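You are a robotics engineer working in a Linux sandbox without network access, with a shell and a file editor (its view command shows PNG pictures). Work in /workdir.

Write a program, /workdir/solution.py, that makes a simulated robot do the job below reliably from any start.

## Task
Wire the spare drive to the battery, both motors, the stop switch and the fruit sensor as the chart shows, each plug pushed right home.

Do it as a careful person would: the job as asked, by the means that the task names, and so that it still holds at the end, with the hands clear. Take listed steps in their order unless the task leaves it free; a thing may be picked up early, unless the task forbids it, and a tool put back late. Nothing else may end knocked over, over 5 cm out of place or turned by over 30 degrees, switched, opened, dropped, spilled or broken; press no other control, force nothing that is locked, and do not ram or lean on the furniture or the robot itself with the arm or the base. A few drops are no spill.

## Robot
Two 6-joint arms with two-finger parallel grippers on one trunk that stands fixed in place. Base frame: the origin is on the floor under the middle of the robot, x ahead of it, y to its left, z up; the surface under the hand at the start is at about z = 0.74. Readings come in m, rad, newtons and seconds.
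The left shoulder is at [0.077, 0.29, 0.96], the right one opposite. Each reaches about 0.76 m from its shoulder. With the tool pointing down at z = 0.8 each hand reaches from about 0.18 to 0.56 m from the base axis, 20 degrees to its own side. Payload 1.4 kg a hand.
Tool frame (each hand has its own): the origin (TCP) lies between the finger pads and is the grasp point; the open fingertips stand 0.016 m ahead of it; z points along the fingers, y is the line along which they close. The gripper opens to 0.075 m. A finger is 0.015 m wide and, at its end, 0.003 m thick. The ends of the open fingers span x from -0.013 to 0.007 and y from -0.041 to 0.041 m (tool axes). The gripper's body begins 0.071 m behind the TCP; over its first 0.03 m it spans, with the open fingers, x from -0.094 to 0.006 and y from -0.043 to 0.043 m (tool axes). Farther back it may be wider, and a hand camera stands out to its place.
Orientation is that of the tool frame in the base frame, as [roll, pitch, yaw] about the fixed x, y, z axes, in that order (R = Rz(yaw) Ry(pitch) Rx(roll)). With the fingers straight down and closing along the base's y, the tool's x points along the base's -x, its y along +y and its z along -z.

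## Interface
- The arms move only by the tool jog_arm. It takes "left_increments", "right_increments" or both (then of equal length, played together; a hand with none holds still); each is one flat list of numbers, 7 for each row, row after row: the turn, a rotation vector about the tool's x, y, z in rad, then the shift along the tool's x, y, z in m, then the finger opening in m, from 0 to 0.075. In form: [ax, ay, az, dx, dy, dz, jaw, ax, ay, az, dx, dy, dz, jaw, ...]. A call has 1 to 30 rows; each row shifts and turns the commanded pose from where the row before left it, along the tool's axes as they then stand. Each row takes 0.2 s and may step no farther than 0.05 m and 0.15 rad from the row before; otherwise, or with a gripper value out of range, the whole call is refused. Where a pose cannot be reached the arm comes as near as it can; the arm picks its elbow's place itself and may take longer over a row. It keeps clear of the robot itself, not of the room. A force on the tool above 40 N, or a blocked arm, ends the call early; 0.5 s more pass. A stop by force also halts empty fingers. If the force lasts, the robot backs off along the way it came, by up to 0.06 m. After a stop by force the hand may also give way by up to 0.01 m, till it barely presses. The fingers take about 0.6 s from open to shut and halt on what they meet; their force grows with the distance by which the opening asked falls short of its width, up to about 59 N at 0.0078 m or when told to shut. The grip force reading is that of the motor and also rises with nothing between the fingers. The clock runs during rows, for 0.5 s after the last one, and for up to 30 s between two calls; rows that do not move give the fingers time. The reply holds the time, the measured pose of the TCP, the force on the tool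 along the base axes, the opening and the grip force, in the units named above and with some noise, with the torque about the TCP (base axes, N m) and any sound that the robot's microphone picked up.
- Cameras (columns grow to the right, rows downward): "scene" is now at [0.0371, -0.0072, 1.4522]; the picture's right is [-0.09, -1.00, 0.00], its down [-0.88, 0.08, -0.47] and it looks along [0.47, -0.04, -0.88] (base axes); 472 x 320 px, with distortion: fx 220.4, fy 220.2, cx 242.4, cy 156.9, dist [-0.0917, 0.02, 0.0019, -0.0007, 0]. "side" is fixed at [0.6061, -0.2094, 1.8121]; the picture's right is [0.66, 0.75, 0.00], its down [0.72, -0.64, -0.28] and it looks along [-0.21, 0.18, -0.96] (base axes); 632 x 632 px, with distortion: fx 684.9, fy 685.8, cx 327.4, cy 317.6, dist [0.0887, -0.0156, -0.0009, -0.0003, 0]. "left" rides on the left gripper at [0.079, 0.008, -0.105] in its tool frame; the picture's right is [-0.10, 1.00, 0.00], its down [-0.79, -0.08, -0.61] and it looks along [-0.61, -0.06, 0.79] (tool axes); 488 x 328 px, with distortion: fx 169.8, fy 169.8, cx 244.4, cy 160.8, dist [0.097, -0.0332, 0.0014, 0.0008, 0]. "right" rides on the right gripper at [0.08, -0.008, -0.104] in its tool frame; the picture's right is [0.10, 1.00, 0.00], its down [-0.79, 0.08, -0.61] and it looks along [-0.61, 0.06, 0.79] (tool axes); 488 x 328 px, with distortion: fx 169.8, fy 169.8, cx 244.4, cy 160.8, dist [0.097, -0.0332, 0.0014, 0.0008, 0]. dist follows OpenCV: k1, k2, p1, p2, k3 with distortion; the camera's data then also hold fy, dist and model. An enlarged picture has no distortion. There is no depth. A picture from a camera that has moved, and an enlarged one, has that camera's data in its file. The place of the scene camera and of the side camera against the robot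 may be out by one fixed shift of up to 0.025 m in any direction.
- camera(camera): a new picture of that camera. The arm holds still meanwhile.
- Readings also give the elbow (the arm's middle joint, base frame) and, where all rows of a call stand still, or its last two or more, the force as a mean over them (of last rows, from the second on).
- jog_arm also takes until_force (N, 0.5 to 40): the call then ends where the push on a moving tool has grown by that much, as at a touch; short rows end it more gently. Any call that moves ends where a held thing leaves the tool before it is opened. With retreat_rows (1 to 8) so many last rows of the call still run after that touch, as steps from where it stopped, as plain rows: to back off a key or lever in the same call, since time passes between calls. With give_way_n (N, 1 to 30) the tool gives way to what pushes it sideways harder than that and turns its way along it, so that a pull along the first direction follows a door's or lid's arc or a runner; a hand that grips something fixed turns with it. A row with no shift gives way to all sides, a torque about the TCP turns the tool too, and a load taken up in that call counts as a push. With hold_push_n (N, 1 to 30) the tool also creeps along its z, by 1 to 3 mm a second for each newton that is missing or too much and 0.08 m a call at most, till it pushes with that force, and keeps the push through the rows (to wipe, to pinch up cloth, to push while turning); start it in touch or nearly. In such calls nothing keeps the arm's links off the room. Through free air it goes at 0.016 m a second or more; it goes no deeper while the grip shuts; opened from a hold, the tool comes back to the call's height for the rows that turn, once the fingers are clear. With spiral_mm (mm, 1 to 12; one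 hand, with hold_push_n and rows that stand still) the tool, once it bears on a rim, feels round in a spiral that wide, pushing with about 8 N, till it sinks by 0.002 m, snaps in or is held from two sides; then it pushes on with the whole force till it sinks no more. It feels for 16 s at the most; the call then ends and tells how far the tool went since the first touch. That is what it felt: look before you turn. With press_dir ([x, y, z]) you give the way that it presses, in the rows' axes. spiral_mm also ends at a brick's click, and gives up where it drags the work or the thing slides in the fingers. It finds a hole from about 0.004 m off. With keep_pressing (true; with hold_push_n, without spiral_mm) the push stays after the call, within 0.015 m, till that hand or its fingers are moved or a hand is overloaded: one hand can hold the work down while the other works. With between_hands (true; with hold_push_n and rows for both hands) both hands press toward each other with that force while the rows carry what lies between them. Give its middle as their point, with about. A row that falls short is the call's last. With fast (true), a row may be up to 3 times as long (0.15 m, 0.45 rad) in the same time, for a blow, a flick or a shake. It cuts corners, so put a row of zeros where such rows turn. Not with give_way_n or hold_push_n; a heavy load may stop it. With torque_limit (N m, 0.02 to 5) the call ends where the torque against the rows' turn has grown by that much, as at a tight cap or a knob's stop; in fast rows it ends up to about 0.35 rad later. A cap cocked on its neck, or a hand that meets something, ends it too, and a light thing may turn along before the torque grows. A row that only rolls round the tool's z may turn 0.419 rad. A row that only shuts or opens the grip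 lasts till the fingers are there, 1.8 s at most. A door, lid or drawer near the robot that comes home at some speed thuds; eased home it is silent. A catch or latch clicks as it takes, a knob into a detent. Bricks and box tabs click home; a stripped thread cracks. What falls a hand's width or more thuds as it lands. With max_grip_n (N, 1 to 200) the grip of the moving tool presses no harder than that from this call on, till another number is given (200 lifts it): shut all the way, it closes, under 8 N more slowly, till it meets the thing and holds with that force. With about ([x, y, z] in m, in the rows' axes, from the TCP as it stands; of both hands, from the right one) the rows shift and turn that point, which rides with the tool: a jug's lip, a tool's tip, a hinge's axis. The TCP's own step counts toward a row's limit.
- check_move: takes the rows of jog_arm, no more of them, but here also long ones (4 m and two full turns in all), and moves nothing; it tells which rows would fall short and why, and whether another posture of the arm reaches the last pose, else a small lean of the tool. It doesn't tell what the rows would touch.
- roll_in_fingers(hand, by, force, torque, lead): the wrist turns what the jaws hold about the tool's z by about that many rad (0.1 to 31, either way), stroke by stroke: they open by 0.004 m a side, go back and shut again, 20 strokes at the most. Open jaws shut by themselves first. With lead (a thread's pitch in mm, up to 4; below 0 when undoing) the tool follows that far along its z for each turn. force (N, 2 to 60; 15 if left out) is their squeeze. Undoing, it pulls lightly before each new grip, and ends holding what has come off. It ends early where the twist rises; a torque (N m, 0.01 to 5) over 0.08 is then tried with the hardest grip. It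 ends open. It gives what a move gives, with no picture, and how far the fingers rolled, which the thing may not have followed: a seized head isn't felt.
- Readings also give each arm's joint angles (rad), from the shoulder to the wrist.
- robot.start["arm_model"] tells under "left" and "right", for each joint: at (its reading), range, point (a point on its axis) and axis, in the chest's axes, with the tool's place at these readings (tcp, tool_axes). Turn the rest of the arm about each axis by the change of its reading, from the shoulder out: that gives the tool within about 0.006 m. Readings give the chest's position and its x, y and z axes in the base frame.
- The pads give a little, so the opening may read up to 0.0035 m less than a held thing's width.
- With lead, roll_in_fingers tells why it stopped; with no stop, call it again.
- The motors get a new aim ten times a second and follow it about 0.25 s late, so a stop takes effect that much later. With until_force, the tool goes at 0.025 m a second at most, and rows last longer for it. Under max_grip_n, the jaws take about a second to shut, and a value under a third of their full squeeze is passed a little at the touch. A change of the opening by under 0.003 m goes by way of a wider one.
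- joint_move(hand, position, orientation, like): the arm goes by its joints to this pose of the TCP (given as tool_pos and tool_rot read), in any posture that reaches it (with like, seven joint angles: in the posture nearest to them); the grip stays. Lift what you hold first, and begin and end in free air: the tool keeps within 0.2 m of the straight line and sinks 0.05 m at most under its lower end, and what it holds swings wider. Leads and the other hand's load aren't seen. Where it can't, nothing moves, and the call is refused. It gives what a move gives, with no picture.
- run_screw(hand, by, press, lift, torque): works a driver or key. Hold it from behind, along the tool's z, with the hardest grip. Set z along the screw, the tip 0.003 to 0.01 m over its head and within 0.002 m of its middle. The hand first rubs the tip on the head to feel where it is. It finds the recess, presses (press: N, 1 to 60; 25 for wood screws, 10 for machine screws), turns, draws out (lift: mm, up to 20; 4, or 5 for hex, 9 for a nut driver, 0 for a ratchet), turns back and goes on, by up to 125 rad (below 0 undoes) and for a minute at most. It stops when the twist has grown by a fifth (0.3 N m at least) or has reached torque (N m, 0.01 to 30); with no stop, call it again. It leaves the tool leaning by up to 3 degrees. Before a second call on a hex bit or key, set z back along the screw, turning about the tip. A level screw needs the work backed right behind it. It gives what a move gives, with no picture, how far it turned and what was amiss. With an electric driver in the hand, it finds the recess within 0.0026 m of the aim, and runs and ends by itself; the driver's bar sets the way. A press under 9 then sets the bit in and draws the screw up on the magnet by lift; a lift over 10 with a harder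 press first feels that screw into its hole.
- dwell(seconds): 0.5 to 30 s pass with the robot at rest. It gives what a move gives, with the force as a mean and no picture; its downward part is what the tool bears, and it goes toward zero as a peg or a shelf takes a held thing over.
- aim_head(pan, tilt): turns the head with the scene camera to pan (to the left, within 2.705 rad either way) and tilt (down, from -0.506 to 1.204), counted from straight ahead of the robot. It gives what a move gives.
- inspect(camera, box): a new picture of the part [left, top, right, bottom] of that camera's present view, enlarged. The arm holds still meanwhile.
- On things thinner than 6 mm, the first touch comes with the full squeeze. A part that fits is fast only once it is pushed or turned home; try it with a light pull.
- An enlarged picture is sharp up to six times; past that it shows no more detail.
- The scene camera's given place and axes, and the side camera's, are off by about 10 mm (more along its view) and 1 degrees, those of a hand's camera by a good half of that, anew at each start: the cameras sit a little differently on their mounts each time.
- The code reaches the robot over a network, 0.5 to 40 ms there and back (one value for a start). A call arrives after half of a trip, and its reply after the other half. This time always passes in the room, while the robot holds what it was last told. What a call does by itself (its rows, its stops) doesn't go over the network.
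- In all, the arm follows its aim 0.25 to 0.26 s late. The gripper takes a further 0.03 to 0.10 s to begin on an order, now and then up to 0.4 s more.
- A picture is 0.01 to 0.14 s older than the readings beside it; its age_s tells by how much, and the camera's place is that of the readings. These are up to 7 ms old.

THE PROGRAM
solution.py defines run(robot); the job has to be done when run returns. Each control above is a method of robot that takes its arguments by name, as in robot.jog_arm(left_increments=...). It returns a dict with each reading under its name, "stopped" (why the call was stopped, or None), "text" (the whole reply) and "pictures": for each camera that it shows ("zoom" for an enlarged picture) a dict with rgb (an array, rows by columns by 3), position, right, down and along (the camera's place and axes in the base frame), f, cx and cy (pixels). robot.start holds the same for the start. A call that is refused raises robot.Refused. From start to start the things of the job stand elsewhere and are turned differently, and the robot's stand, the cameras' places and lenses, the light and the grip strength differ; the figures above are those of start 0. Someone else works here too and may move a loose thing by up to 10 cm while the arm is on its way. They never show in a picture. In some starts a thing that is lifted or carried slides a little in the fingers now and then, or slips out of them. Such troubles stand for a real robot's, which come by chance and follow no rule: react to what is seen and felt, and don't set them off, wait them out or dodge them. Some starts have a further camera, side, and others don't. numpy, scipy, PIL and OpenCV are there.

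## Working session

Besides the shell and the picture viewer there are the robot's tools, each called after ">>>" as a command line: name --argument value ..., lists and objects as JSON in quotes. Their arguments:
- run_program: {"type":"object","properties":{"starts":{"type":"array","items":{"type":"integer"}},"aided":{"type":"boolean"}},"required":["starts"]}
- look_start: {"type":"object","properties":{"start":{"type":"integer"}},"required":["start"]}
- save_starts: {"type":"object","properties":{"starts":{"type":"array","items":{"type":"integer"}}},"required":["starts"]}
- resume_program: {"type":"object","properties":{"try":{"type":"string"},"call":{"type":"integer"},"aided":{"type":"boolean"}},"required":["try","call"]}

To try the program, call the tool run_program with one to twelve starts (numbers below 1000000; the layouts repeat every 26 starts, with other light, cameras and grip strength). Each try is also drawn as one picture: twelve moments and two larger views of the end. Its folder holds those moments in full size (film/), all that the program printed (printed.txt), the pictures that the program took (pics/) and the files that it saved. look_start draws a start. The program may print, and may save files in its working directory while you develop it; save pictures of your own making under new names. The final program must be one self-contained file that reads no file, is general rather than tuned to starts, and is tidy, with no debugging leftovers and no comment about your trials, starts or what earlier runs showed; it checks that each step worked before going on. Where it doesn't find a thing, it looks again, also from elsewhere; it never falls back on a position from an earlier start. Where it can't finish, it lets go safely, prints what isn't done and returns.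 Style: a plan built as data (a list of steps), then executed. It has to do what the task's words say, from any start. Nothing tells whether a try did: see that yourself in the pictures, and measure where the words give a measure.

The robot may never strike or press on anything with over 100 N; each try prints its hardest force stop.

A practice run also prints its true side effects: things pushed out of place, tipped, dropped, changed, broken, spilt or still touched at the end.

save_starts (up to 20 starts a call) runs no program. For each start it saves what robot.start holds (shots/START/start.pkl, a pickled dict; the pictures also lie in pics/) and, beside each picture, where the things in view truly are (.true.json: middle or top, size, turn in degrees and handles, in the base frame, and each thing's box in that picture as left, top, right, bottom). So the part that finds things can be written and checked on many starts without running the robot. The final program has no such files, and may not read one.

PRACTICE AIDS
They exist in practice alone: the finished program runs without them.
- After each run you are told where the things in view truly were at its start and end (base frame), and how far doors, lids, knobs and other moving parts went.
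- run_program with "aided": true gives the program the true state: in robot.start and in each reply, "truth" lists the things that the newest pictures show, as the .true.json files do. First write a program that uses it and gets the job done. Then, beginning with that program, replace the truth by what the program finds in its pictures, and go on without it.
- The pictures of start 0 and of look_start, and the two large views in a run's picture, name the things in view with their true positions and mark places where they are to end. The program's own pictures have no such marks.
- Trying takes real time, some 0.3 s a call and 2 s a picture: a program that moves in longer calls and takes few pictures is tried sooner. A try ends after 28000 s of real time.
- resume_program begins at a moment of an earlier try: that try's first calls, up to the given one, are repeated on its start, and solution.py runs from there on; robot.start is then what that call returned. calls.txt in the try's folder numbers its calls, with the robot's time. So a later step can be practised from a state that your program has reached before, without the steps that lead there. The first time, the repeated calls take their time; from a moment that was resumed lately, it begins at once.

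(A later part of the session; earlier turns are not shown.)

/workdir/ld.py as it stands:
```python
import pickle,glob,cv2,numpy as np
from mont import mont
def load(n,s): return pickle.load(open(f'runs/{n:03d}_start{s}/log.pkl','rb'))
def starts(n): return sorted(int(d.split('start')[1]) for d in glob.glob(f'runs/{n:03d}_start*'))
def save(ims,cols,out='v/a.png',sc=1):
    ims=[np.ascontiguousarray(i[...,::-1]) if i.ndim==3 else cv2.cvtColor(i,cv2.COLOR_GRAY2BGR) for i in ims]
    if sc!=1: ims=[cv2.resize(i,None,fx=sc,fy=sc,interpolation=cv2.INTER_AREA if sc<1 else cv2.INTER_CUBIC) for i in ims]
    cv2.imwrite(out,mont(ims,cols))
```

```bash
cd /workdir && ls && wc -l src/*.py devrun.py dev.py && cat mk.sh && cat src/a_head.py
```

```text
ba.pkl
ba.py
ba2.pkl
ba2.py
base0.py
dev.py
devrun.py
emb.py
exp1.py
exp10.py
exp2.py
exp3.py
exp4.py
exp5.py
exp6.py
exp7.py
exp8.py
exp9.py
geo1.py
kin.py
kinlib.py
lay.pkl
ld.py
mk.sh
mont.py
pics
q.py
runs
shots
show.py
solution.py
src
start0
sv.py
t1.py
t10.py
t11.py
t12.py
t13.py
t14.py
t15.py
t16.py
t17.py
t2.pkl
t2.py
t3.py
t4.py
t5.py
t6.py
t7.py
t8.pkl
t8.py
t9.py
v
  126 src/a_head.py
  106 src/b_view.py
  131 src/c_row.py
  128 src/c_splug.py
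  136 src/d_arm.py
  173 src/e_hand.py
  137 src/f_survey.py
  178 src/g_plan.py
  203 src/h_work.py
   68 devrun.py
   56 dev.py
 1442 total
#!/bin/bash
cat src/[a-h]_*.py devrun.py $1 > solution.py
"""Wires the packer drive to the battery, both motors, the stop switch and the fruit sensor.

Places are given in the bench frame: its origin is on the table under the drive's middle port,
x points into the fronts of the units, y to the left along their row and z up. A pose is a 4 x 4
matrix. A plug's frame has its origin in the middle of its body and x along its pin.
"""
from collections import namedtuple
from itertools import product

import cv2
import numpy as np
from scipy.optimize import least_squares
from scipy.spatial.distance import cdist
from scipy.spatial.transform import Rotation
from scipy.special import softmax

# ---------------------------------------------------------------- the job and its parts

# The wiring chart: lead, port of the drive, unit.
CHART = [
    ("red", "POWER port", "battery"),
    ("blue", "X port", "X motor"),
    ("yellow", "Y port", "Y motor"),
    ("white", "STOP port", "stop switch"),
    ("green", "SENSOR port", "fruit sensor"),
]
LEAD_COLOURS = [colour for colour, _, _ in CHART]
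COLOUR_AT = {name: colour for colour, *names in CHART for name in names}

# The units, screwed down in one row. `top` is the box of what stands on a unit: x, half width, z.
Unit = namedtuple("Unit", "y width height depth rgb top")
BATTERY = Unit(0.320, 0.110, 0.078, 0.070, (75, 75, 82), (0.000, 0.055, 0.094))
X_MOTOR = Unit(0.198, 0.070, 0.074, 0.069, (150, 143, 130), (0.005, 0.029, 0.122))
DRIVE = Unit(0.000, 0.2595, 0.079, 0.072, (42, 40, 46), (0.030, 0.125, 0.092))
Y_MOTOR = X_MOTOR._replace(y=-0.198)
STOP = Unit(-0.295, 0.062, 0.074, 0.060, (200, 155, 20), (0.008, 0.022, 0.102))
SENSOR = Unit(-0.385, 0.056, 0.074, 0.050, (35, 75, 140), (0.015, 0.010, 0.114))
UNITS = [BATTERY, X_MOTOR, DRIVE, Y_MOTOR, STOP, SENSOR]
UNIT_ROUNDING = 0.0035
TABLE_RGB = (190, 172, 140)
TABLE_Z = 0.74
TABLE_FRONT, TABLE_HALF_WIDTH = -0.255, 0.588
CABLE_LENGTH = 0.42

Socket = namedtuple("Socket", "unit place")
SOCKETS = {name: Socket(unit, np.array([0.0, unit.y + y, 0.040])) for name, unit, y in [
    ("battery", BATTERY, 0), ("X motor", X_MOTOR, 0), ("POWER port", DRIVE, 0.10),
    ("X port", DRIVE, 0.05), ("Y port", DRIVE, 0), ("STOP port", DRIVE, -0.05),
    ("SENSOR port", DRIVE, -0.10), ("Y motor", Y_MOTOR, 0), ("stop switch", STOP, 0),
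    ("fruit sensor", SENSOR, 0)]}
HOLE_RADIUS, RIM_RADIUS = 0.0033, 0.0039


class Setback(Exception):
    """A step went wrong, so that the table has to be looked at anew."""


# ---------------------------------------------------------------- geometry

inv = np.linalg.inv
norm = np.linalg.norm


def pose(rotation=np.eye(3), place=(0, 0, 0)):
    result = np.eye(4)
    result[:3, :3], result[:3, 3] = rotation, place
    return result


def turn(x=0.0, y=0.0, z=0.0):
    return pose(Rotation.from_rotvec([x, y, z]).as_matrix())


def shift(x=0.0, y=0.0, z=0.0):
    return pose(place=(x, y, z))


def nudge(six):
    """The pose for a rotation vector followed by a shift."""
    return pose(Rotation.from_rotvec(six[:3]).as_matrix(), six[3:6])


def gap(first, second):
    """What leads from one pose to another, in the axes of the first: the inverse of nudge."""
    step = inv(first) @ second
    return np.r_[Rotation.from_matrix(step[:3, :3]).as_rotvec(), step[:3, 3]]


def apply(frame, points):
    return np.asarray(points) @ frame[:3, :3].T + frame[:3, 3]


def corners(middle, half_size):
    return middle + np.array(list(product((-1, 1), repeat=3))) * half_size


def unit_length(vectors):
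    return vectors / norm(vectors, axis=-1, keepdims=True)


def spread(radians, metres):
    return np.r_[np.broadcast_to(radians, 3), np.broadcast_to(metres, 3)]


def fit_pose(start, misfit, prior, doubt, outlier):
    """The pose near `start` with the least misfit; `prior` is trusted within `doubt`."""
    def residuals(six):
        trial = start @ nudge(six)
        errors = misfit(trial)
        softened = outlier * np.sign(errors) * np.sqrt(np.log1p((errors / outlier) ** 2))
        return np.r_[softened, gap(prior, trial) / doubt]

    found = least_squares(residuals, np.zeros(6), x_scale=spread(1.0, 0.1), max_nfev=25)
    return start @ nudge(found.x)



def minimise(costs_of, count):
    """The six numbers, each of about size 1, with the least cost, by ever narrower trials."""
    random = np.random.default_rng(0)
    trials = random.standard_normal((4 * count, 6))
    for _ in range(8):
        best = trials[np.argsort(costs_of(trials))[:35]]
        middle = best[:10].mean(axis=0)
        trials = random.multivariate_normal(middle, 1.3 * np.cov(best.T), count)
    return middle
```

```bash
cd /workdir && cat src/b_*.py
```

```text
# ---------------------------------------------------------------- pictures

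def sample(image, pixels):
    """The image at an array of pixel places with two or more leading axes."""
    grid = pixels.astype(np.float32).reshape(len(pixels), -1, 2)
    values = cv2.remap(image, grid, None, cv2.INTER_LINEAR, borderMode=cv2.BORDER_REPLICATE)
    return values.reshape(pixels.shape[:-1] + image.shape[2:])


def peak_offset(before, at, after):
    """Where between its neighbours a sampled peak truly lies."""
    return np.clip(0.5 * (before - after) / np.minimum(before - 2 * at + after, -1e-9), -1, 1)


class Sightings(namedtuple("Sightings", "points normals offsets weights")):
    """Points of a thing, each seen `offset` along `normal` in a picture of focal length 1."""

    def misfit(self, to_camera):
        points = apply(to_camera, self.points)
        along = (points[:, :2] / points[:, 2:] * self.normals).sum(axis=1)
        return (along - self.offsets) * self.weights


class View:
    """An enlarged picture, which is free of distortion. `blind` marks what the gripper hides."""

    def __init__(self, picture):
        self.rgb = picture["rgb"].astype(np.float32)
        self.f = picture["f"]
        self.centre = np.array([picture["cx"], picture["cy"]])
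        axes = np.column_stack([picture["right"], picture["down"], picture["along"]])
        self.told_pose = pose(Rotation.from_matrix(axes).as_matrix(), picture["position"])
        self.blind = np.zeros(self.rgb.shape[:2], np.uint8)

    def pixels(self, points):
        """Projects points given in the camera's frame."""
        return points[..., :2] / np.maximum(points[..., 2:], 1e-3) * self.f + self.centre

    def rays(self, pixels):
        flat = (np.asarray(pixels, float) - self.centre) / self.f
        return np.concatenate([flat, np.ones_like(flat[..., :1])], axis=-1)

    def shows(self, pixels, margin=2):
        size = np.array(self.rgb.shape[1::-1]) - 1
        within = ((pixels > margin) & (pixels < size - margin)).all(axis=-1)
        column, row = np.moveaxis(np.clip(pixels, 0, size).astype(int), -1, 0)
        return within & (self.blind[row, column] == 0)

    def mask_out(self, points, margin):
        """Marks the outline of these camera-frame points as hidden; `margin` is an angle."""
        points = np.column_stack([points[:, :2], np.maximum(points[:, 2], 0.01)])
        outline = cv2.convexHull(np.clip(self.pixels(points), -8000, 8000).astype(np.int32))
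        cv2.fillConvexPoly(self.blind, outline, 1)
        cv2.polylines(self.blind, [outline], True, 1, int(2 * margin * self.f) + 1)

    def edges(self, pixels, normals, reach):
        """How far along each normal the strongest edge near each pixel lies, and its strength."""
        steps = np.arange(-reach - 1, reach + 1.01, 0.5)
        across = steps[None, :, None, None] * normals[:, None, None]
        along = np.arange(-2, 3)[None, None, :, None] * (normals[:, ::-1] * [1, -1])[:, None, None]
        profile = sample(self.rgb, pixels[:, None, None] + across + along).mean(axis=2)
        profile /= profile.mean(axis=(1, 2), keepdims=True) + 30
        slope, steps = norm(profile[:, 2:] - profile[:, :-2], axis=-1), steps[1:-1]
        best = np.argmax(slope * np.exp(-0.5 * (steps / reach) ** 2), axis=1)
        best = np.clip(best, 1, len(steps) - 2)
        around = [slope[np.arange(len(best)), best + k] for k in (-1, 0, 1)]
        return steps[best] + 0.5 * peak_offset(*around), around[1]


    def sight_edges(self, to_camera, points, tangents, reach):
        """Measures a thing's edges near where they are expected; `reach` is an angle."""
        reach = max(2.0, reach * self.f)
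        pixels = self.pixels(apply(to_camera, points))
        along = self.pixels(apply(to_camera, points + 1e-4 * tangents)) - pixels
        keep = self.shows(pixels, reach + 4)
        if not keep.any():
            return Sightings(np.zeros((0, 3)), np.zeros((0, 2)), np.zeros(0), np.zeros(0))
        normals = unit_length(along[keep])[:, ::-1] * [1, -1]
        distances, strengths = self.edges(pixels[keep], normals, reach)
        offsets = (self.rays(pixels[keep])[:, :2] * normals).sum(axis=1) + distances / self.f
        return Sightings(points[keep], normals, offsets, (strengths > 0.05) * self.f / 0.8)


class Camera:
    def __init__(self, robot, name):
        self.robot, self.name = robot, name
        picture = robot.start["pictures"][name]
        self.size = np.array(picture["rgb"].shape[1::-1])
        self.lens = np.array([[picture["f"], 0, picture["cx"]],
                              [0, picture.get("fy", picture["f"]), picture["cy"]], [0, 0, 1]])
        self.distortion = np.array(picture.get("dist", np.zeros(5)), float)

    def look(self, points=None):
        """A picture enlarged on these points of the camera's frame, or of the whole view."""
        low, high = np.zeros(2), self.size
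        if points is not None:
            flat = np.clip(points[:, :2] / np.maximum(points[:, 2:], 1e-3), -1.5, 1.5)
            pixels = cv2.projectPoints(np.c_[flat, np.ones(len(flat))], np.zeros(3), np.zeros(3),
                                       self.lens, self.distortion)[0][:, 0]
            size = self.size * np.clip((np.ptp(pixels, axis=0) / self.size).max(), 1 / 6, 1)
            middle = (pixels.min(axis=0) + pixels.max(axis=0)) / 2
            low = np.clip(middle - size / 2, 0, self.size - size)
            high = np.minimum(low + size, self.size)
        reply = self.robot.inspect(camera=self.name, box=[float(v) for v in (*low, *high)])
        return View(reply["pictures"]["zoom"])
```

```bash
cd /workdir && cat src/d_arm.py
```

```text
# ---------------------------------------------------------------- moving an arm

JOINTS = [0, 1, 3, 4, 5, 6]
FRICTION = np.array([7, 15, 15, 16, 11, 11]) * 1e-3  # by how much each joint trails its command
STIFFNESS = np.array([80, 80, 80, 10, 10, 10])  # N m for each rad that it trails
ROW_TURN, ROW_SHIFT = 0.12, 0.04
JAW_OPEN = 0.075


def hand_pose(place, heading, lean):
    """The tool with its fingers down, then swung forward by `lean` and turned to `heading`."""
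    return shift(*place) @ turn(z=heading) @ turn(y=np.pi - lean)


def stages(first, last, radians, metres, least=1):
    """Evenly spaced poses that lead from one pose to another in steps no longer than given."""
    six = gap(first, last)
    count = max(least, int(max(norm(six[:3]) / radians, norm(six[3:]) / metres)) + 1)
    return [first @ nudge(six * (step + 1) / count) for step in range(count)]


class Chain:
    """The kinematics of one arm, in the base frame."""

    def __init__(self, start, side):
        model = start["arm_model"][side]
        chest = pose(np.transpose(start["chest axes"]), start["chest position"])
        self.rest = np.array(model["at"])[JOINTS]
        self.low, self.high = np.array(model["range"])[JOINTS].T
        self.pivots = apply(chest, model["point"])[JOINTS]
        self.axes = unit_length(np.array(model["axis"])[JOINTS] @ chest[:3, :3].T)
        self.skews = np.array([np.cross(np.eye(3), axis) for axis in self.axes])
        axes = Rotation.from_matrix(np.transpose(model["tool_axes"])).as_matrix()
        self.rest_tool = chest @ pose(axes, model["tcp"])

    def links(self, angles):
        """The tool's pose, and a point on each joint's axis with its direction."""
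        change = (angles - self.rest)[:, None, None]
        turns = np.eye(3) + np.sin(change) * self.skews
        turns += (1 - np.cos(change)) * self.skews @ self.skews
        frame, pivots, axes = np.eye(4), [], []
        for rotation, pivot, axis in zip(turns, self.pivots, self.axes):
            pivots.append(frame[:3, :3] @ pivot + frame[:3, 3])
            axes.append(frame[:3, :3] @ axis)
            frame = frame @ pose(rotation, pivot - rotation @ pivot)
        return frame @ self.rest_tool, np.array(pivots), np.array(axes)

    def tool(self, angles):
        return self.links(angles)[0]

    def solve(self, goal, angles, free=np.ones(6), turn_weight=0.3):
        """The angles that come nearest to `goal` by the `free` joints, and by how far they miss."""
        for _ in range(40):
            tool, pivots, axes = self.links(angles)
            twist = Rotation.from_matrix(goal[:3, :3] @ tool[:3, :3].T).as_rotvec()
            error = np.r_[goal[:3, 3] - tool[:3, 3], turn_weight * twist]
            rates = np.vstack([np.cross(axes, tool[:3, 3] - pivots).T, turn_weight * axes.T]) * free
            step = np.linalg.solve(rates.T @ rates + 1e-4 * np.eye(6), rates.T @ error)
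            step = np.clip(angles + step / max(1, 2 * abs(step).max()), self.low, self.high) - angles
            angles = angles + step
            if abs(step).max() < 1e-4:
                break
        return angles, norm(error)


class Arm:
    """Moves one arm by its readings. `lead` is how far each joint's command is ahead of it."""

    def __init__(self, robot, side):
        self.robot, self.side = robot, side
        self.chain = Chain(robot.start, side)
        self.lead = np.zeros(6)
        self.jaw = JAW_OPEN
        self.take_in(robot.start)

    def read(self, name):
        return np.array(self.reply[f"{self.side}_{name}"])

    def take_in(self, reply):
        self.reply = reply
        rotation = Rotation.from_euler("xyz", self.read("tool_rot")).as_matrix()
        self.told_tool = pose(rotation, self.read("tool_pos"))
        self.angles = self.chain.solve(self.told_tool, self.read("joint angles")[JOINTS])[0]

    def play(self, commands, rest, pace=1, **options):
        """Leads the command through lists of joint angles, then rests for some rows."""
        aims = [self.chain.tool(self.angles + self.lead)]
        for command in commands:
            aims += stages(aims[-1], self.chain.tool(command), ROW_TURN, ROW_SHIFT, pace)
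        rows = [gap(*pair) for pair in zip(aims, aims[1:])] + [np.zeros(6)] * rest
        command = commands[-1] if commands else self.angles + self.lead
        for first in range(0, len(rows), 30):
            flat = [float(value) for row in rows[first:first + 30] for value in (*row, self.jaw)]
            self.take_in(self.robot.jog_arm(**{f"{self.side}_increments": flat}, **options))
            if self.reply["stopped"]:
                self.lead = np.zeros(6)
                raise Setback(self.reply["stopped"])
        self.lead = command - self.angles

    def follow(self, path, rest=2):
        """Goes through free air by these joint angles, each command ahead by the friction."""
        commands, lead = [], self.lead
        for before, angles in zip([self.angles] + path, path):
            lead = np.where(abs(angles - before) > 0.001, np.sign(angles - before) * FRICTION, lead)
            commands.append(np.clip(angles + lead, self.chain.low, self.chain.high))
        self.play(commands, rest)
        self.lead = np.clip(self.lead, -FRICTION, FRICTION)

    def grip(self, opening):
        self.jaw = opening
        self.play([], rest=3)

    def twists(self, point, force, moment=np.zeros(3)):
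        """How far the commands lead the joints while the arm exerts this force at this point."""
        tool, pivots, axes = self.chain.links(self.angles)
        return (np.cross(axes, apply(tool, point) - pivots) @ force + axes @ moment) / STIFFNESS

    def press(self, angles, point, force, **options):
        """Draws toward these angles and adds a force, given like its point in the tool's frame.

        The joints are soft, so each is wound up by just its share of the load: that pushes
        without bending the wrist.
        """
        ahead = 0.7 * FRICTION * np.clip((angles - self.angles) / 0.003, -1, 1)
        load = self.twists(point, self.told_tool[:3, :3] @ force)
        self.play([angles + ahead + load], **{"rest": 2, "pace": 3, **options})

    def relax(self):
        """Takes the load off the joints, going by the force that their motors feel."""
        for _ in range(3):
            if norm(self.read("ft_force")) < 3.5:
                break
            self.lead = -self.twists(np.zeros(3), self.read("ft_force"), self.read("moment"))
            self.play([self.angles], rest=3, pace=2)
        self.lead = np.zeros(6)
```

```bash
cd /workdir && cat src/e_hand.py
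```

```text
# ---------------------------------------------------------------- a hand that sees where it is

FINGERTIP = np.array([0.007, 0.0015, 0.016])  # its corner next to the camera; y is from the pad
FINGER_OUTLINE = np.array([(0.007, 0, 0.016), (-0.005, 0, 0.016), (0.007, 0.003, 0.016),
                           (0.008, 0.008, -0.01), (0.008, 0, -0.07), (-0.07, 0, -0.06),
                           (0.008, 0.032, -0.065), (-0.07, 0.032, -0.065)])
GRIPPER_BODY = corners(np.array([-0.041, 0, -0.09]), [0.049, 0.07, 0.03])

# What is unknown of a hand: its joints' zeros, the camera's mount, the bench's yaw and place.
MODEL_DOUBT = np.r_[[0.04] * 6, spread(0.006, [0.005, 0.005, 0.008]), 0.015, 0.02, 0.02, 0.004]

# Where a hand looks at the row from: x, y out from the robot's middle, z, heading, lean.
LOOKOUTS = [(-0.07, 0.25, 0.125, 0, 40), (-0.07, 0.05, 0.125, 0, 40), (-0.12, 0.0, 0.1, -80, 40),
            (-0.1, 0.1, 0.12, -20, 15), (-0.15, 0.2, 0.1, -45, 40), (-0.08, 0.2, 0.14, 0, 10),
            (-0.12, 0.3, 0.1, 30, 40), (-0.13, 0.25, 0.11, 0, 40)]
PARKING = np.array([0.15, 0.55, 1.0])  # in the base frame
TRAVEL_HEIGHT = 0.15
CLEAR_OF_ROW = -0.085  # behind this x a hand may turn any way


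def on_fingers(points, width):
    """Points of one finger, with y counted from its pad, on both fingers in the tool's frame."""
    return [(points + [0, width / 2, 0]) * [1, side, 1] for side in (1, -1)]


def find_fingertips(views, mount):
    """The rays to the open fingertips, from pictures of them against various backgrounds."""
    brightest = np.max([view.rgb.mean(axis=2) for view in views], axis=0)
    steps, rays = np.arange(-0.018, 0.018, 0.0001), []
    for tip in apply(inv(mount), on_fingers(FINGERTIP, JAW_OPEN)):
        across = mount[1, :3]
        inward = unit_length(np.cross(tip, across))
        points = tip + steps[:, None, None] * inward + steps[None, :, None] * across
        patch = sample(brightest, views[0].pixels(points))
        level = (np.percentile(patch, 2) + np.percentile(patch[:len(steps) // 2], 50)) / 2
        count, labels = cv2.connectedComponents((patch < level).astype(np.uint8))
        finger = labels == np.argmax(np.bincount(labels[-1], minlength=count + 1)[1:]) + 1
        top = np.argmax(finger.sum(axis=1) > 10)
        widths = finger[top:top + 60].sum(axis=1)
        if top < 10 or len(widths) < 60 or not 40 < widths[-1] < 130:
            return None
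        found = points[top, np.nonzero(finger[top:top + 10])[1]].mean(axis=0)
        rays.append(found[:2] / found[2])
    return np.array(rays)


class Hand(Arm):
    """An arm in the bench frame. Its model is refined whenever its camera sights the row."""

    def __init__(self, robot, side):
        super().__init__(robot, side)
        self.sign = 1 if side == "left" else -1
        self.camera = Camera(robot, side)
        self.colours = None
        self.told_mount = inv(self.told_tool) @ View(robot.start["pictures"][side]).told_pose
        self.rough_bench = np.eye(4)
        self.errors = np.zeros(len(MODEL_DOUBT))
        self.fixes = []
        self.fingertips = None

    def model(self, errors):
        """The joints' offsets, the camera in the tool's frame and the bench in the base frame."""
        bench = self.rough_bench @ turn(z=errors[12]) @ shift(*errors[13:])
        return errors[:6], self.told_mount @ nudge(errors[6:12]), bench

    @property
    def mount(self):
        return self.model(self.errors)[1]

    @property
    def tool(self):
        offsets, _, bench = self.model(self.errors)
        return inv(bench) @ self.chain.tool(self.angles + offsets)

    def solve(self, goal, angles, **options):
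        offsets, _, bench = self.model(self.errors)
        angles, miss = self.chain.solve(bench @ goal, angles + offsets, **options)
        return angles - offsets, miss

    def refine_model(self):
        def residuals(errors):
            offsets, mount, bench = self.model(errors)
            parts = [errors / MODEL_DOUBT]
            parts += [gap(bench @ camera, self.chain.tool(angles + offsets) @ mount)
                      / spread(0.004, 0.001) for angles, camera in self.fixes]
            if self.fingertips is not None:
                tips = apply(inv(mount), on_fingers(FINGERTIP, JAW_OPEN))
                parts.append((tips[:, :2] / tips[:, 2:] - self.fingertips).ravel() / 0.001)
            return np.concatenate(parts)

        self.errors = least_squares(residuals, self.errors, x_scale=MODEL_DOUBT, loss="soft_l1",
                                    f_scale=2, max_nfev=15).x

    def look(self, points=None):
        """A picture enlarged on these points of the bench, with the gripper masked."""
        view = self.camera.look(None if points is None else
                                apply(inv(self.tool @ self.mount), points))
        for part in on_fingers(FINGER_OUTLINE, self.read("grip_width")) + [GRIPPER_BODY]:
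            view.mask_out(apply(inv(self.mount), part), 0.02)
        return view

    def sight_row(self, sockets, doubt, reaches, search=False):
        """The camera's pose as the row of units shows it, and which of `sockets` fit that pose."""
        guess = self.tool @ self.mount
        ahead = (0, self.tool[1, 3], 0.035)
        views = [self.look(), self.look(corners(ahead, [0, 0.08, 0.04]))]
        camera = match_colours(views[0], guess, doubt) if search else guess
        return locate_camera(views, camera, guess, doubt, sockets, reaches)

    def sight_plug(self, colour, guess, doubt):
        """The pose of the plug that lies within `doubt` of `guess`, or None."""
        camera = self.tool @ self.mount
        region = apply(inv(camera) @ guess, corners(0, [0.028, 0.012, 0.012] + 2 * doubt[3:]))
        found = find_plug(self.camera.look(region), self.colours, colour, inv(camera) @ guess, doubt)
        return None if found is None else camera @ found

    def calibrate(self):
        """Looks at the row from several poses and fits the model to what it sees."""
        tips = apply(inv(self.told_mount), corners(FINGERTIP * [1, 0, 1], [0.02, 0.06, 0.005]))
        tip_views = []
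        for count, (x, y, z, heading, lean) in enumerate(LOOKOUTS * 2, start=1):
            place = (x, self.sign * y - self.rough_bench[1, 3], z)
            self.move(hand_pose(place, *np.radians([self.sign * heading, lean])), rest=3)
            doubt = spread(0.04, [0.015, 0.02, 0.01]) / (1 + min(len(self.fixes), 2))
            for search in (False, True)[len(self.fixes) < 2:]:
                camera, sockets = self.sight_row(SOCKETS, doubt, WIDE_SEARCH, search)
                if len(sockets) >= 3:
                    self.fixes.append((self.angles, camera))
                    self.refine_model()
                    break
            tip_views.append(self.camera.look(tips))
            if count >= len(LOOKOUTS) and len(self.fixes) >= 5:
                self.fingertips = find_fingertips(tip_views, self.told_mount)
                if self.fingertips is not None:
                    self.refine_model()
                    self.colours = Colours(self.look(), self.tool @ self.mount)
                    return
        raise Setback(f"the {self.side} hand's camera cannot make out the units")

    def comes_near(self, place):
        """A quick test of whether a place may be in reach at all."""
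        return norm(apply(self.rough_bench, place)[:2] - self.chain.pivots[0, :2]) < 0.68

    def reaches(self, goal):
        """Whether the tool can take this pose with some travel left in every joint."""
        angles, miss = self.solve(goal, self.chain.rest)
        spare = np.minimum(angles - self.chain.low, self.chain.high - angles)
        return miss < 0.0005 and spare.min() > 0.06

    def move(self, *goals, rest=2):
        """Takes the tool along straight lines through these poses."""
        path = [self.angles]
        for first, last in zip((self.tool, *goals), goals):
            for stage in stages(first, last, 0.09, 0.03):
                path.append(self.solve(stage, path[-1])[0])
        self.follow(path[1:], rest)

    def settle(self, goal, within=0.0008):
        """Homes in on a pose. The last steps use only the wrist, as the rest moves in jerks."""
        for free in [np.ones(6)] * 3 + [np.array([0, 0, 0, 1, 1, 0])] * 2:
            error = gap(self.tool, goal)
            if norm(error[3:]) < within and norm(error[:3]) < 0.025:
                break
            weight = 0.3 if free.all() else 0.02
            self.follow([self.solve(goal, self.angles, free=free, turn_weight=weight)[0]])

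    def park(self):
        """Rises clear of the table and goes to the side, out of the head camera's view."""
        x, y, z = self.tool[:3, 3]
        above = pose(self.tool[:3, :3], (min(x, CLEAR_OF_ROW), y, max(z, TRAVEL_HEIGHT)))
        aside = hand_pose(PARKING * [1, self.sign, 1], self.sign * 0.35, 0)
        self.move(above, inv(self.rough_bench) @ aside)
```

```bash
cd /workdir && cat src/c_row.py src/c_splug.py
```

```text
# ---------------------------------------------------------------- finding the row of units

def unit_boxes():
    """Low and high corners of the units, followed by those of what stands on them."""
    low = [(0, u.y - u.width / 2, 0) for u in UNITS]
    high = [(u.depth, u.y + u.width / 2, u.height) for u in UNITS]
    low += [(u.top[0], u.y - u.top[1], u.height) for u in UNITS]
    high += [(u.depth, u.y + u.top[1], u.top[2]) for u in UNITS]
    return np.array(low), np.array(high)


def colour_spots():
    """Points on the units' fronts and on the table round them, with their usual log colour."""
    spots = []
    for unit in UNITS:
        across = unit.y + np.linspace(-1, 1, int(unit.width / 0.009)) * (unit.width / 2 - 0.004)
        spots += [((0, y, z), unit.rgb) for y in across for z in (0.005, 0.016, 0.03, 0.05, 0.069)]
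        spots += [((x, y, 0), TABLE_RGB) for y in across for x in (-0.006, -0.02)]
        spots += [((x, unit.y + side * (unit.width / 2 + 0.012), 0), TABLE_RGB)
                  for side in (-1, 1) for x in (-0.006, 0, 0.006)]
    places, colours = zip(*spots)
    return np.array(places), np.log(np.array(colours) + 20.0)


def rounded_edges():
    """Points on the axes of the units' upright and lower edges, their two faces, and the unit."""
    edges = []
    for index, unit in enumerate(UNITS):
        low, size = BOX_LOW[index], BOX_HIGH[index] - BOX_LOW[index]
        for axis, sides in product(range(3), product((0, 1), repeat=2)):
            others = [k for k in range(3) if k != axis]
            if axis != 2 and sides[1] == 1:
                continue
            faces = np.eye(3)[others] * (2 * np.array(sides)[:, None] - 1)
            for along in np.arange(0.006, size[axis] - 0.005, 0.005):
                place = low - UNIT_ROUNDING * faces.sum(axis=0)
                place[others] += size[others] * sides
                place[axis] += along
                edges.append((place, *faces, index))
    return [np.array(column) for column in zip(*edges)]


BOX_LOW, BOX_HIGH = unit_boxes()
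SPOT_PLACES, SPOT_COLOURS = colour_spots()
EDGE_PLACES, EDGE_FACE_A, EDGE_FACE_B, EDGE_UNIT = rounded_edges()


def match_colours(view, camera, doubt):
    """Rough camera pose: the one within `doubt` (bench axes) at which the row's colours fit."""
    image = cv2.GaussianBlur(np.log(view.rgb + 20), (0, 0), 1.5)
    eye = camera[:3, 3]

    def costs_of(trials):
        turns = Rotation.from_rotvec(trials[:, :3] * doubt[:3]).as_matrix() @ camera[:3, :3]
        pixels = view.pixels((SPOT_PLACES - eye - (trials[:, 3:] * doubt[3:])[:, None]) @ turns)
        seen = view.shows(pixels)
        count = seen.sum(axis=1)
        errors = (sample(image, pixels) - SPOT_COLOURS) * seen[..., None]
        errors -= errors.sum(axis=1, keepdims=True) / np.maximum(count, 1)[:, None, None]
        costs = (np.minimum(norm(errors, axis=-1), 0.8) * seen).sum(axis=1)
        return (costs + 0.8 * 20) / (count + 20) + 0.002 * (trials ** 2).sum(axis=1)

    six = minimise(costs_of, 1000) * doubt
    return pose(turn(*six[:3])[:3, :3] @ camera[:3, :3], eye + six[3:])


def find_socket(view, camera, name, reach):
    """The ray (camera frame) to a socket's rim, sought within `reach` of its place, or None."""
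    unit, place = SOCKETS[name]
    cell = 0.0002
    half, small = int((0.0055 + reach) / cell), int(0.0055 / cell)
    steps = np.arange(-half, half + 1) * cell
    front = place + np.stack(np.broadcast_arrays(0, steps[None], steps[:, None]), axis=-1)
    pixels = view.pixels(apply(inv(camera), front))
    if not view.shows(pixels[half, half], margin=0.004 * view.f / norm(place - camera[:3, 3])):
        return None
    radius = np.hypot(*np.meshgrid(*[np.arange(-small, small + 1) * cell] * 2))
    pattern = np.select([radius < HOLE_RADIUS, radius < RIM_RADIUS], [45, 150], np.mean(unit.rgb))
    blur = 0.7 / norm(pixels[[half, half + 1], [half + 1, half]] - pixels[half, half], axis=1)
    pattern = cv2.GaussianBlur(pattern.astype(np.float32), (0, 0), blur[0], sigmaY=blur[1])
    scores = cv2.matchTemplate(sample(view.rgb.mean(axis=2), pixels), pattern, cv2.TM_CCOEFF_NORMED)
    _, score, _, (column, row) = cv2.minMaxLoc(scores)
    if score < 0.6 or not 0 < min(column, row) <= max(column, row) < len(scores) - 1:
        return None
    y = column + peak_offset(*scores[row, column - 1:column + 2]) + small - half
    z = row + peak_offset(*scores[row - 1:row + 2, column]) + small - half
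    found = apply(inv(camera), place + [0, y * cell, z * cell])
    return found / found[2]


def sight_sockets(view, camera, names, reach):
    rays = {name: find_socket(view, camera, name, reach) for name in names}
    rays = {name: ray for name, ray in rays.items() if ray is not None}
    points = np.array([SOCKETS[name].place for name in rays for _ in "uv"]).reshape(-1, 3)
    offsets = np.array([ray[:2] for ray in rays.values()]).ravel()
    weights = np.full(len(offsets), view.f / 0.25)
    return Sightings(points, np.tile(np.eye(2), (len(rays), 1)), offsets, weights), set(rays)


def sight_outlines(view, camera, reach):
    """Measures those edges of the units that stand out against the table or the background."""
    eye = camera[:3, 3]
    sight = EDGE_PLACES - eye
    tangents = np.cross(EDGE_FACE_A, EDGE_FACE_B)
    outward = unit_length(np.cross(tangents, sight))
    outward *= np.sign((outward * (EDGE_FACE_A + EDGE_FACE_B)).sum(axis=1))[:, None]
    points = EDGE_PLACES + UNIT_ROUNDING * outward
    on_outline = (sight * EDGE_FACE_A).sum(axis=1) * (sight * EDGE_FACE_B).sum(axis=1) < 0
    ends = [(corner[:, None] - eye) / (points - eye) for corner in (BOX_LOW - 1e-3, BOX_HIGH + 1e-3)]
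    crossed = np.minimum(*ends).max(axis=-1) < np.maximum(*ends).min(axis=-1)
    crossed[EDGE_UNIT, np.arange(len(points))] = False
    keep = on_outline & ~crossed.any(axis=0)
    return view.sight_edges(inv(camera), points[keep], tangents[keep], reach / norm(eye[[0, 2]]))


def locate_camera(views, camera, prior, doubt, names, reaches):
    """Camera pose from the sockets `names` and the units' edges, and the sockets that fit it."""
    for socket_reach, edge_reach in reaches:
        parts = [sight_sockets(view, camera, names, socket_reach)[0] for view in views]
        if edge_reach:
            parts += [sight_outlines(view, camera, edge_reach) for view in views]
        seen = Sightings(*map(np.concatenate, zip(*parts)))
        camera = fit_pose(camera, lambda trial: seen.misfit(inv(trial)), prior, doubt,
                          outlier=socket_reach / 0.001)
    return camera, set().union(*[sight_sockets(view, camera, names, 0.001)[1] for view in views])


WIDE_SEARCH = [(0.010, 0), (0.006, 0.004), (0.003, 0.0025), (0.002, 0.0015)]
NEAR_SEARCH = [(0.005, 0), (0.003, 0.002), (0.002, 0.0015)]


# ---------------------------------------------------------------- finding plugs

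PLUG_HALF = np.array([0.015, 0.008, 0.008])
PLUG_ROUNDING = 0.0028
PIN_TIP = 0.025
BOOT_RINGS = [(-0.015, 0.005), (-0.025, 0.003)]  # the black cone behind the body: x, radius

# How things look, matt and with a sheen, where the table looks like TABLE_RGB.
PALETTE = {
    "red": [(200, 35, 30), (218, 79, 70)],
    "blue": [(30, 85, 195), (74, 118, 209)],
    "yellow": [(240, 190, 15), (255, 220, 72)],
    "white": [(256, 255, 252)],
    "green": [(25, 145, 65), (75, 171, 97)],
    "black": [(60, 58, 58)],
    "table": [TABLE_RGB],
}


class Colours:
    """Tells the colours of the palette apart in one camera, whose tint is read off the table."""

    def __init__(self, view, camera):
        spots = np.stack(np.meshgrid(np.arange(-0.22, -0.03, 0.004), np.arange(-0.4, 0.4, 0.004),
                                     [0.0]), axis=-1)[:, :, 0]
        pixels = view.pixels(apply(inv(camera), spots))
        self.tint = np.median(sample(view.rgb, pixels)[view.shows(pixels)], axis=0) / TABLE_RGB
        cube = self.features(np.array(list(product(range(2, 256, 4), repeat=3)), np.float32))
        distances = []
        for name, looks in PALETTE.items():
            shades = np.geomspace(0.4 if name == "white" else 0.3, 1.25, 9)[:, None, None]
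            looks = self.features(np.minimum(shades * looks * self.tint, 255).reshape(-1, 3))
            distances.append(cdist(cube, looks, "sqeuclidean").min(axis=1))
        self.shares = dict(zip(PALETTE, softmax(-np.array(distances, np.float32) / 0.01, axis=0)))

    @staticmethod
    def features(rgb):
        return np.log(rgb + 25) @ [[0.25, 0.71, 0.41], [0.25, -0.71, 0.41], [0.25, 0, -0.82]]

    def maps(self, rgb):
        """For each name in the palette, how surely each pixel has that colour."""
        cells = (cv2.GaussianBlur(rgb, (0, 0), 0.8) / 4).astype(int) @ [64 * 64, 64, 1]
        return {name: shares[cells] for name, shares in self.shares.items()}


def other_leads(maps, colour):
    return sum(maps[name] for name in LEAD_COLOURS if name != colour)


def outline(points, eye, rounding):
    """Points along the outline of the rounded hull of `points`, their tangents and normals."""
    sight = unit_length(points.mean(axis=0) - eye)
    plane = np.linalg.svd(sight[None])[2][1:]
    flat = (points - eye) @ plane.T / ((points - eye) @ sight)[:, None]
    hull = points[cv2.convexHull(flat.astype(np.float32), returnPoints=False).ravel()]
    sides = np.roll(hull, -1, axis=0) - hull
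    outward = unit_length(np.cross(sides, hull - eye))
    outward *= np.sign((outward * (hull - points.mean(axis=0))).sum(axis=1))[:, None]
    places, normals = [], []
    for first, side, normal, before in zip(hull, sides, outward, np.roll(outward, 1, axis=0)):
        count = int(norm(np.cross(side, sight)) / 0.001) + 1
        places += [first + side * (step + 0.5) / count for step in range(count)]
        normals += [normal] * count
        if rounding:
            places.append(first)
            normals.append(unit_length(normal + before))
    places = places + rounding * np.array(normals)
    return places, unit_length(np.cross(normals, places - eye)), np.array(normals)


def plug_outlines(eye):
    """What `eye` sees of the outlines of a plug's body and of its boot."""
    angles = np.linspace(0, 2 * np.pi, 20, endpoint=False)
    rings = np.array([(x, r * np.cos(a), r * np.sin(a)) for x, r in BOOT_RINGS for a in angles])
    body = outline(corners(np.zeros(3), PLUG_HALF - PLUG_ROUNDING), eye, PLUG_ROUNDING)
    boot = outline(rings, eye, 0)
    along = np.arange(-0.04, -0.0149, 0.001)
    radii = np.interp(along, *np.transpose(BOOT_RINGS[::-1])) + 0.0005
    off_axis = np.cross(unit_length(body[0] - eye)[:, None], np.outer(along, [1, 0, 0]) - eye)
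    clear = (norm(off_axis, axis=-1) > radii).all(axis=1)
    rays = boot[0] - eye
    at_back = eye + rays * (-PLUG_HALF[0] - eye[0]) / rays[:, :1]
    hidden = (eye[0] > -PLUG_HALF[0]) & (abs(at_back[:, 1:]) < PLUG_HALF[1:]).all(axis=1)
    in_sight = ~hidden & (boot[0][:, 0] > -0.023)
    return [part[clear] for part in body], [part[in_sight] for part in boot]


def search_plug(view, maps, colour, to_camera, doubt):
    """The pose within `doubt` at which a plug's shape covers its colour best, and how well.

    Other leads may lie over the plug, so their colours count half in the search.
    """
    (body, _, outward), (boot, _, off_boot) = plug_outlines(inv(to_camera)[:3, 3])

    def rate(trials, hidden):
        terms = [(body - 0.001 * outward, maps[colour] + hidden, 0.5),
                 (body * [0.7, 0.4, 0.4], maps[colour] + hidden, 0.2),
                 (body + 0.001 * outward, maps[colour], -0.5),
                 (boot - 0.001 * off_boot, maps["black"] + hidden, 0.3),
                 (boot + 0.001 * off_boot, maps["black"], -0.2)]
        turns = to_camera[:3, :3] @ Rotation.from_rotvec(trials[:, :3] * doubt[:3]).as_matrix()
        places = apply(to_camera, trials[:, 3:] * doubt[3:])[:, None]
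        return sum(weight * sample(image, view.pixels(points @ turns.transpose(0, 2, 1) + places))
                   .mean(axis=1) for points, image, weight in terms if len(points))

    hidden = other_leads(maps, colour) / 2
    best = minimise(lambda trials: 0.004 * (trials ** 2).sum(axis=1) - rate(trials, hidden), 400)
    return to_camera @ nudge(best * doubt), rate(best[None], 0)[0]


def fit_plug(view, to_camera, prior, doubt):
    """The plug's pose in the camera's frame from its edges, and the share of them that fit."""
    for reach in (0.0015, 0.001, 0.0006):
        points, tangents, _ = map(np.concatenate, zip(*plug_outlines(inv(to_camera)[:3, 3])))
        seen = view.sight_edges(to_camera, points, tangents, reach / norm(to_camera[:3, 3]))
        seen = seen._replace(weights=seen.weights / 2)
        to_camera = fit_pose(to_camera, seen.misfit, prior, doubt, outlier=reach / 0.0006)
    return to_camera, np.sum((abs(seen.misfit(to_camera)) < 1) & (seen.weights > 0)) / len(points)


def find_plug(view, colours, colour, guess, doubt):
    """The pose of a plug of this colour within `doubt` of `guess` (camera frame), or None."""
    found, score = search_plug(view, colours.maps(view.rgb), colour, guess, doubt)
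    if score < 0.4:
        return None
    found, share = fit_plug(view, found, guess, doubt)
    return found if share > 0.45 else None
```

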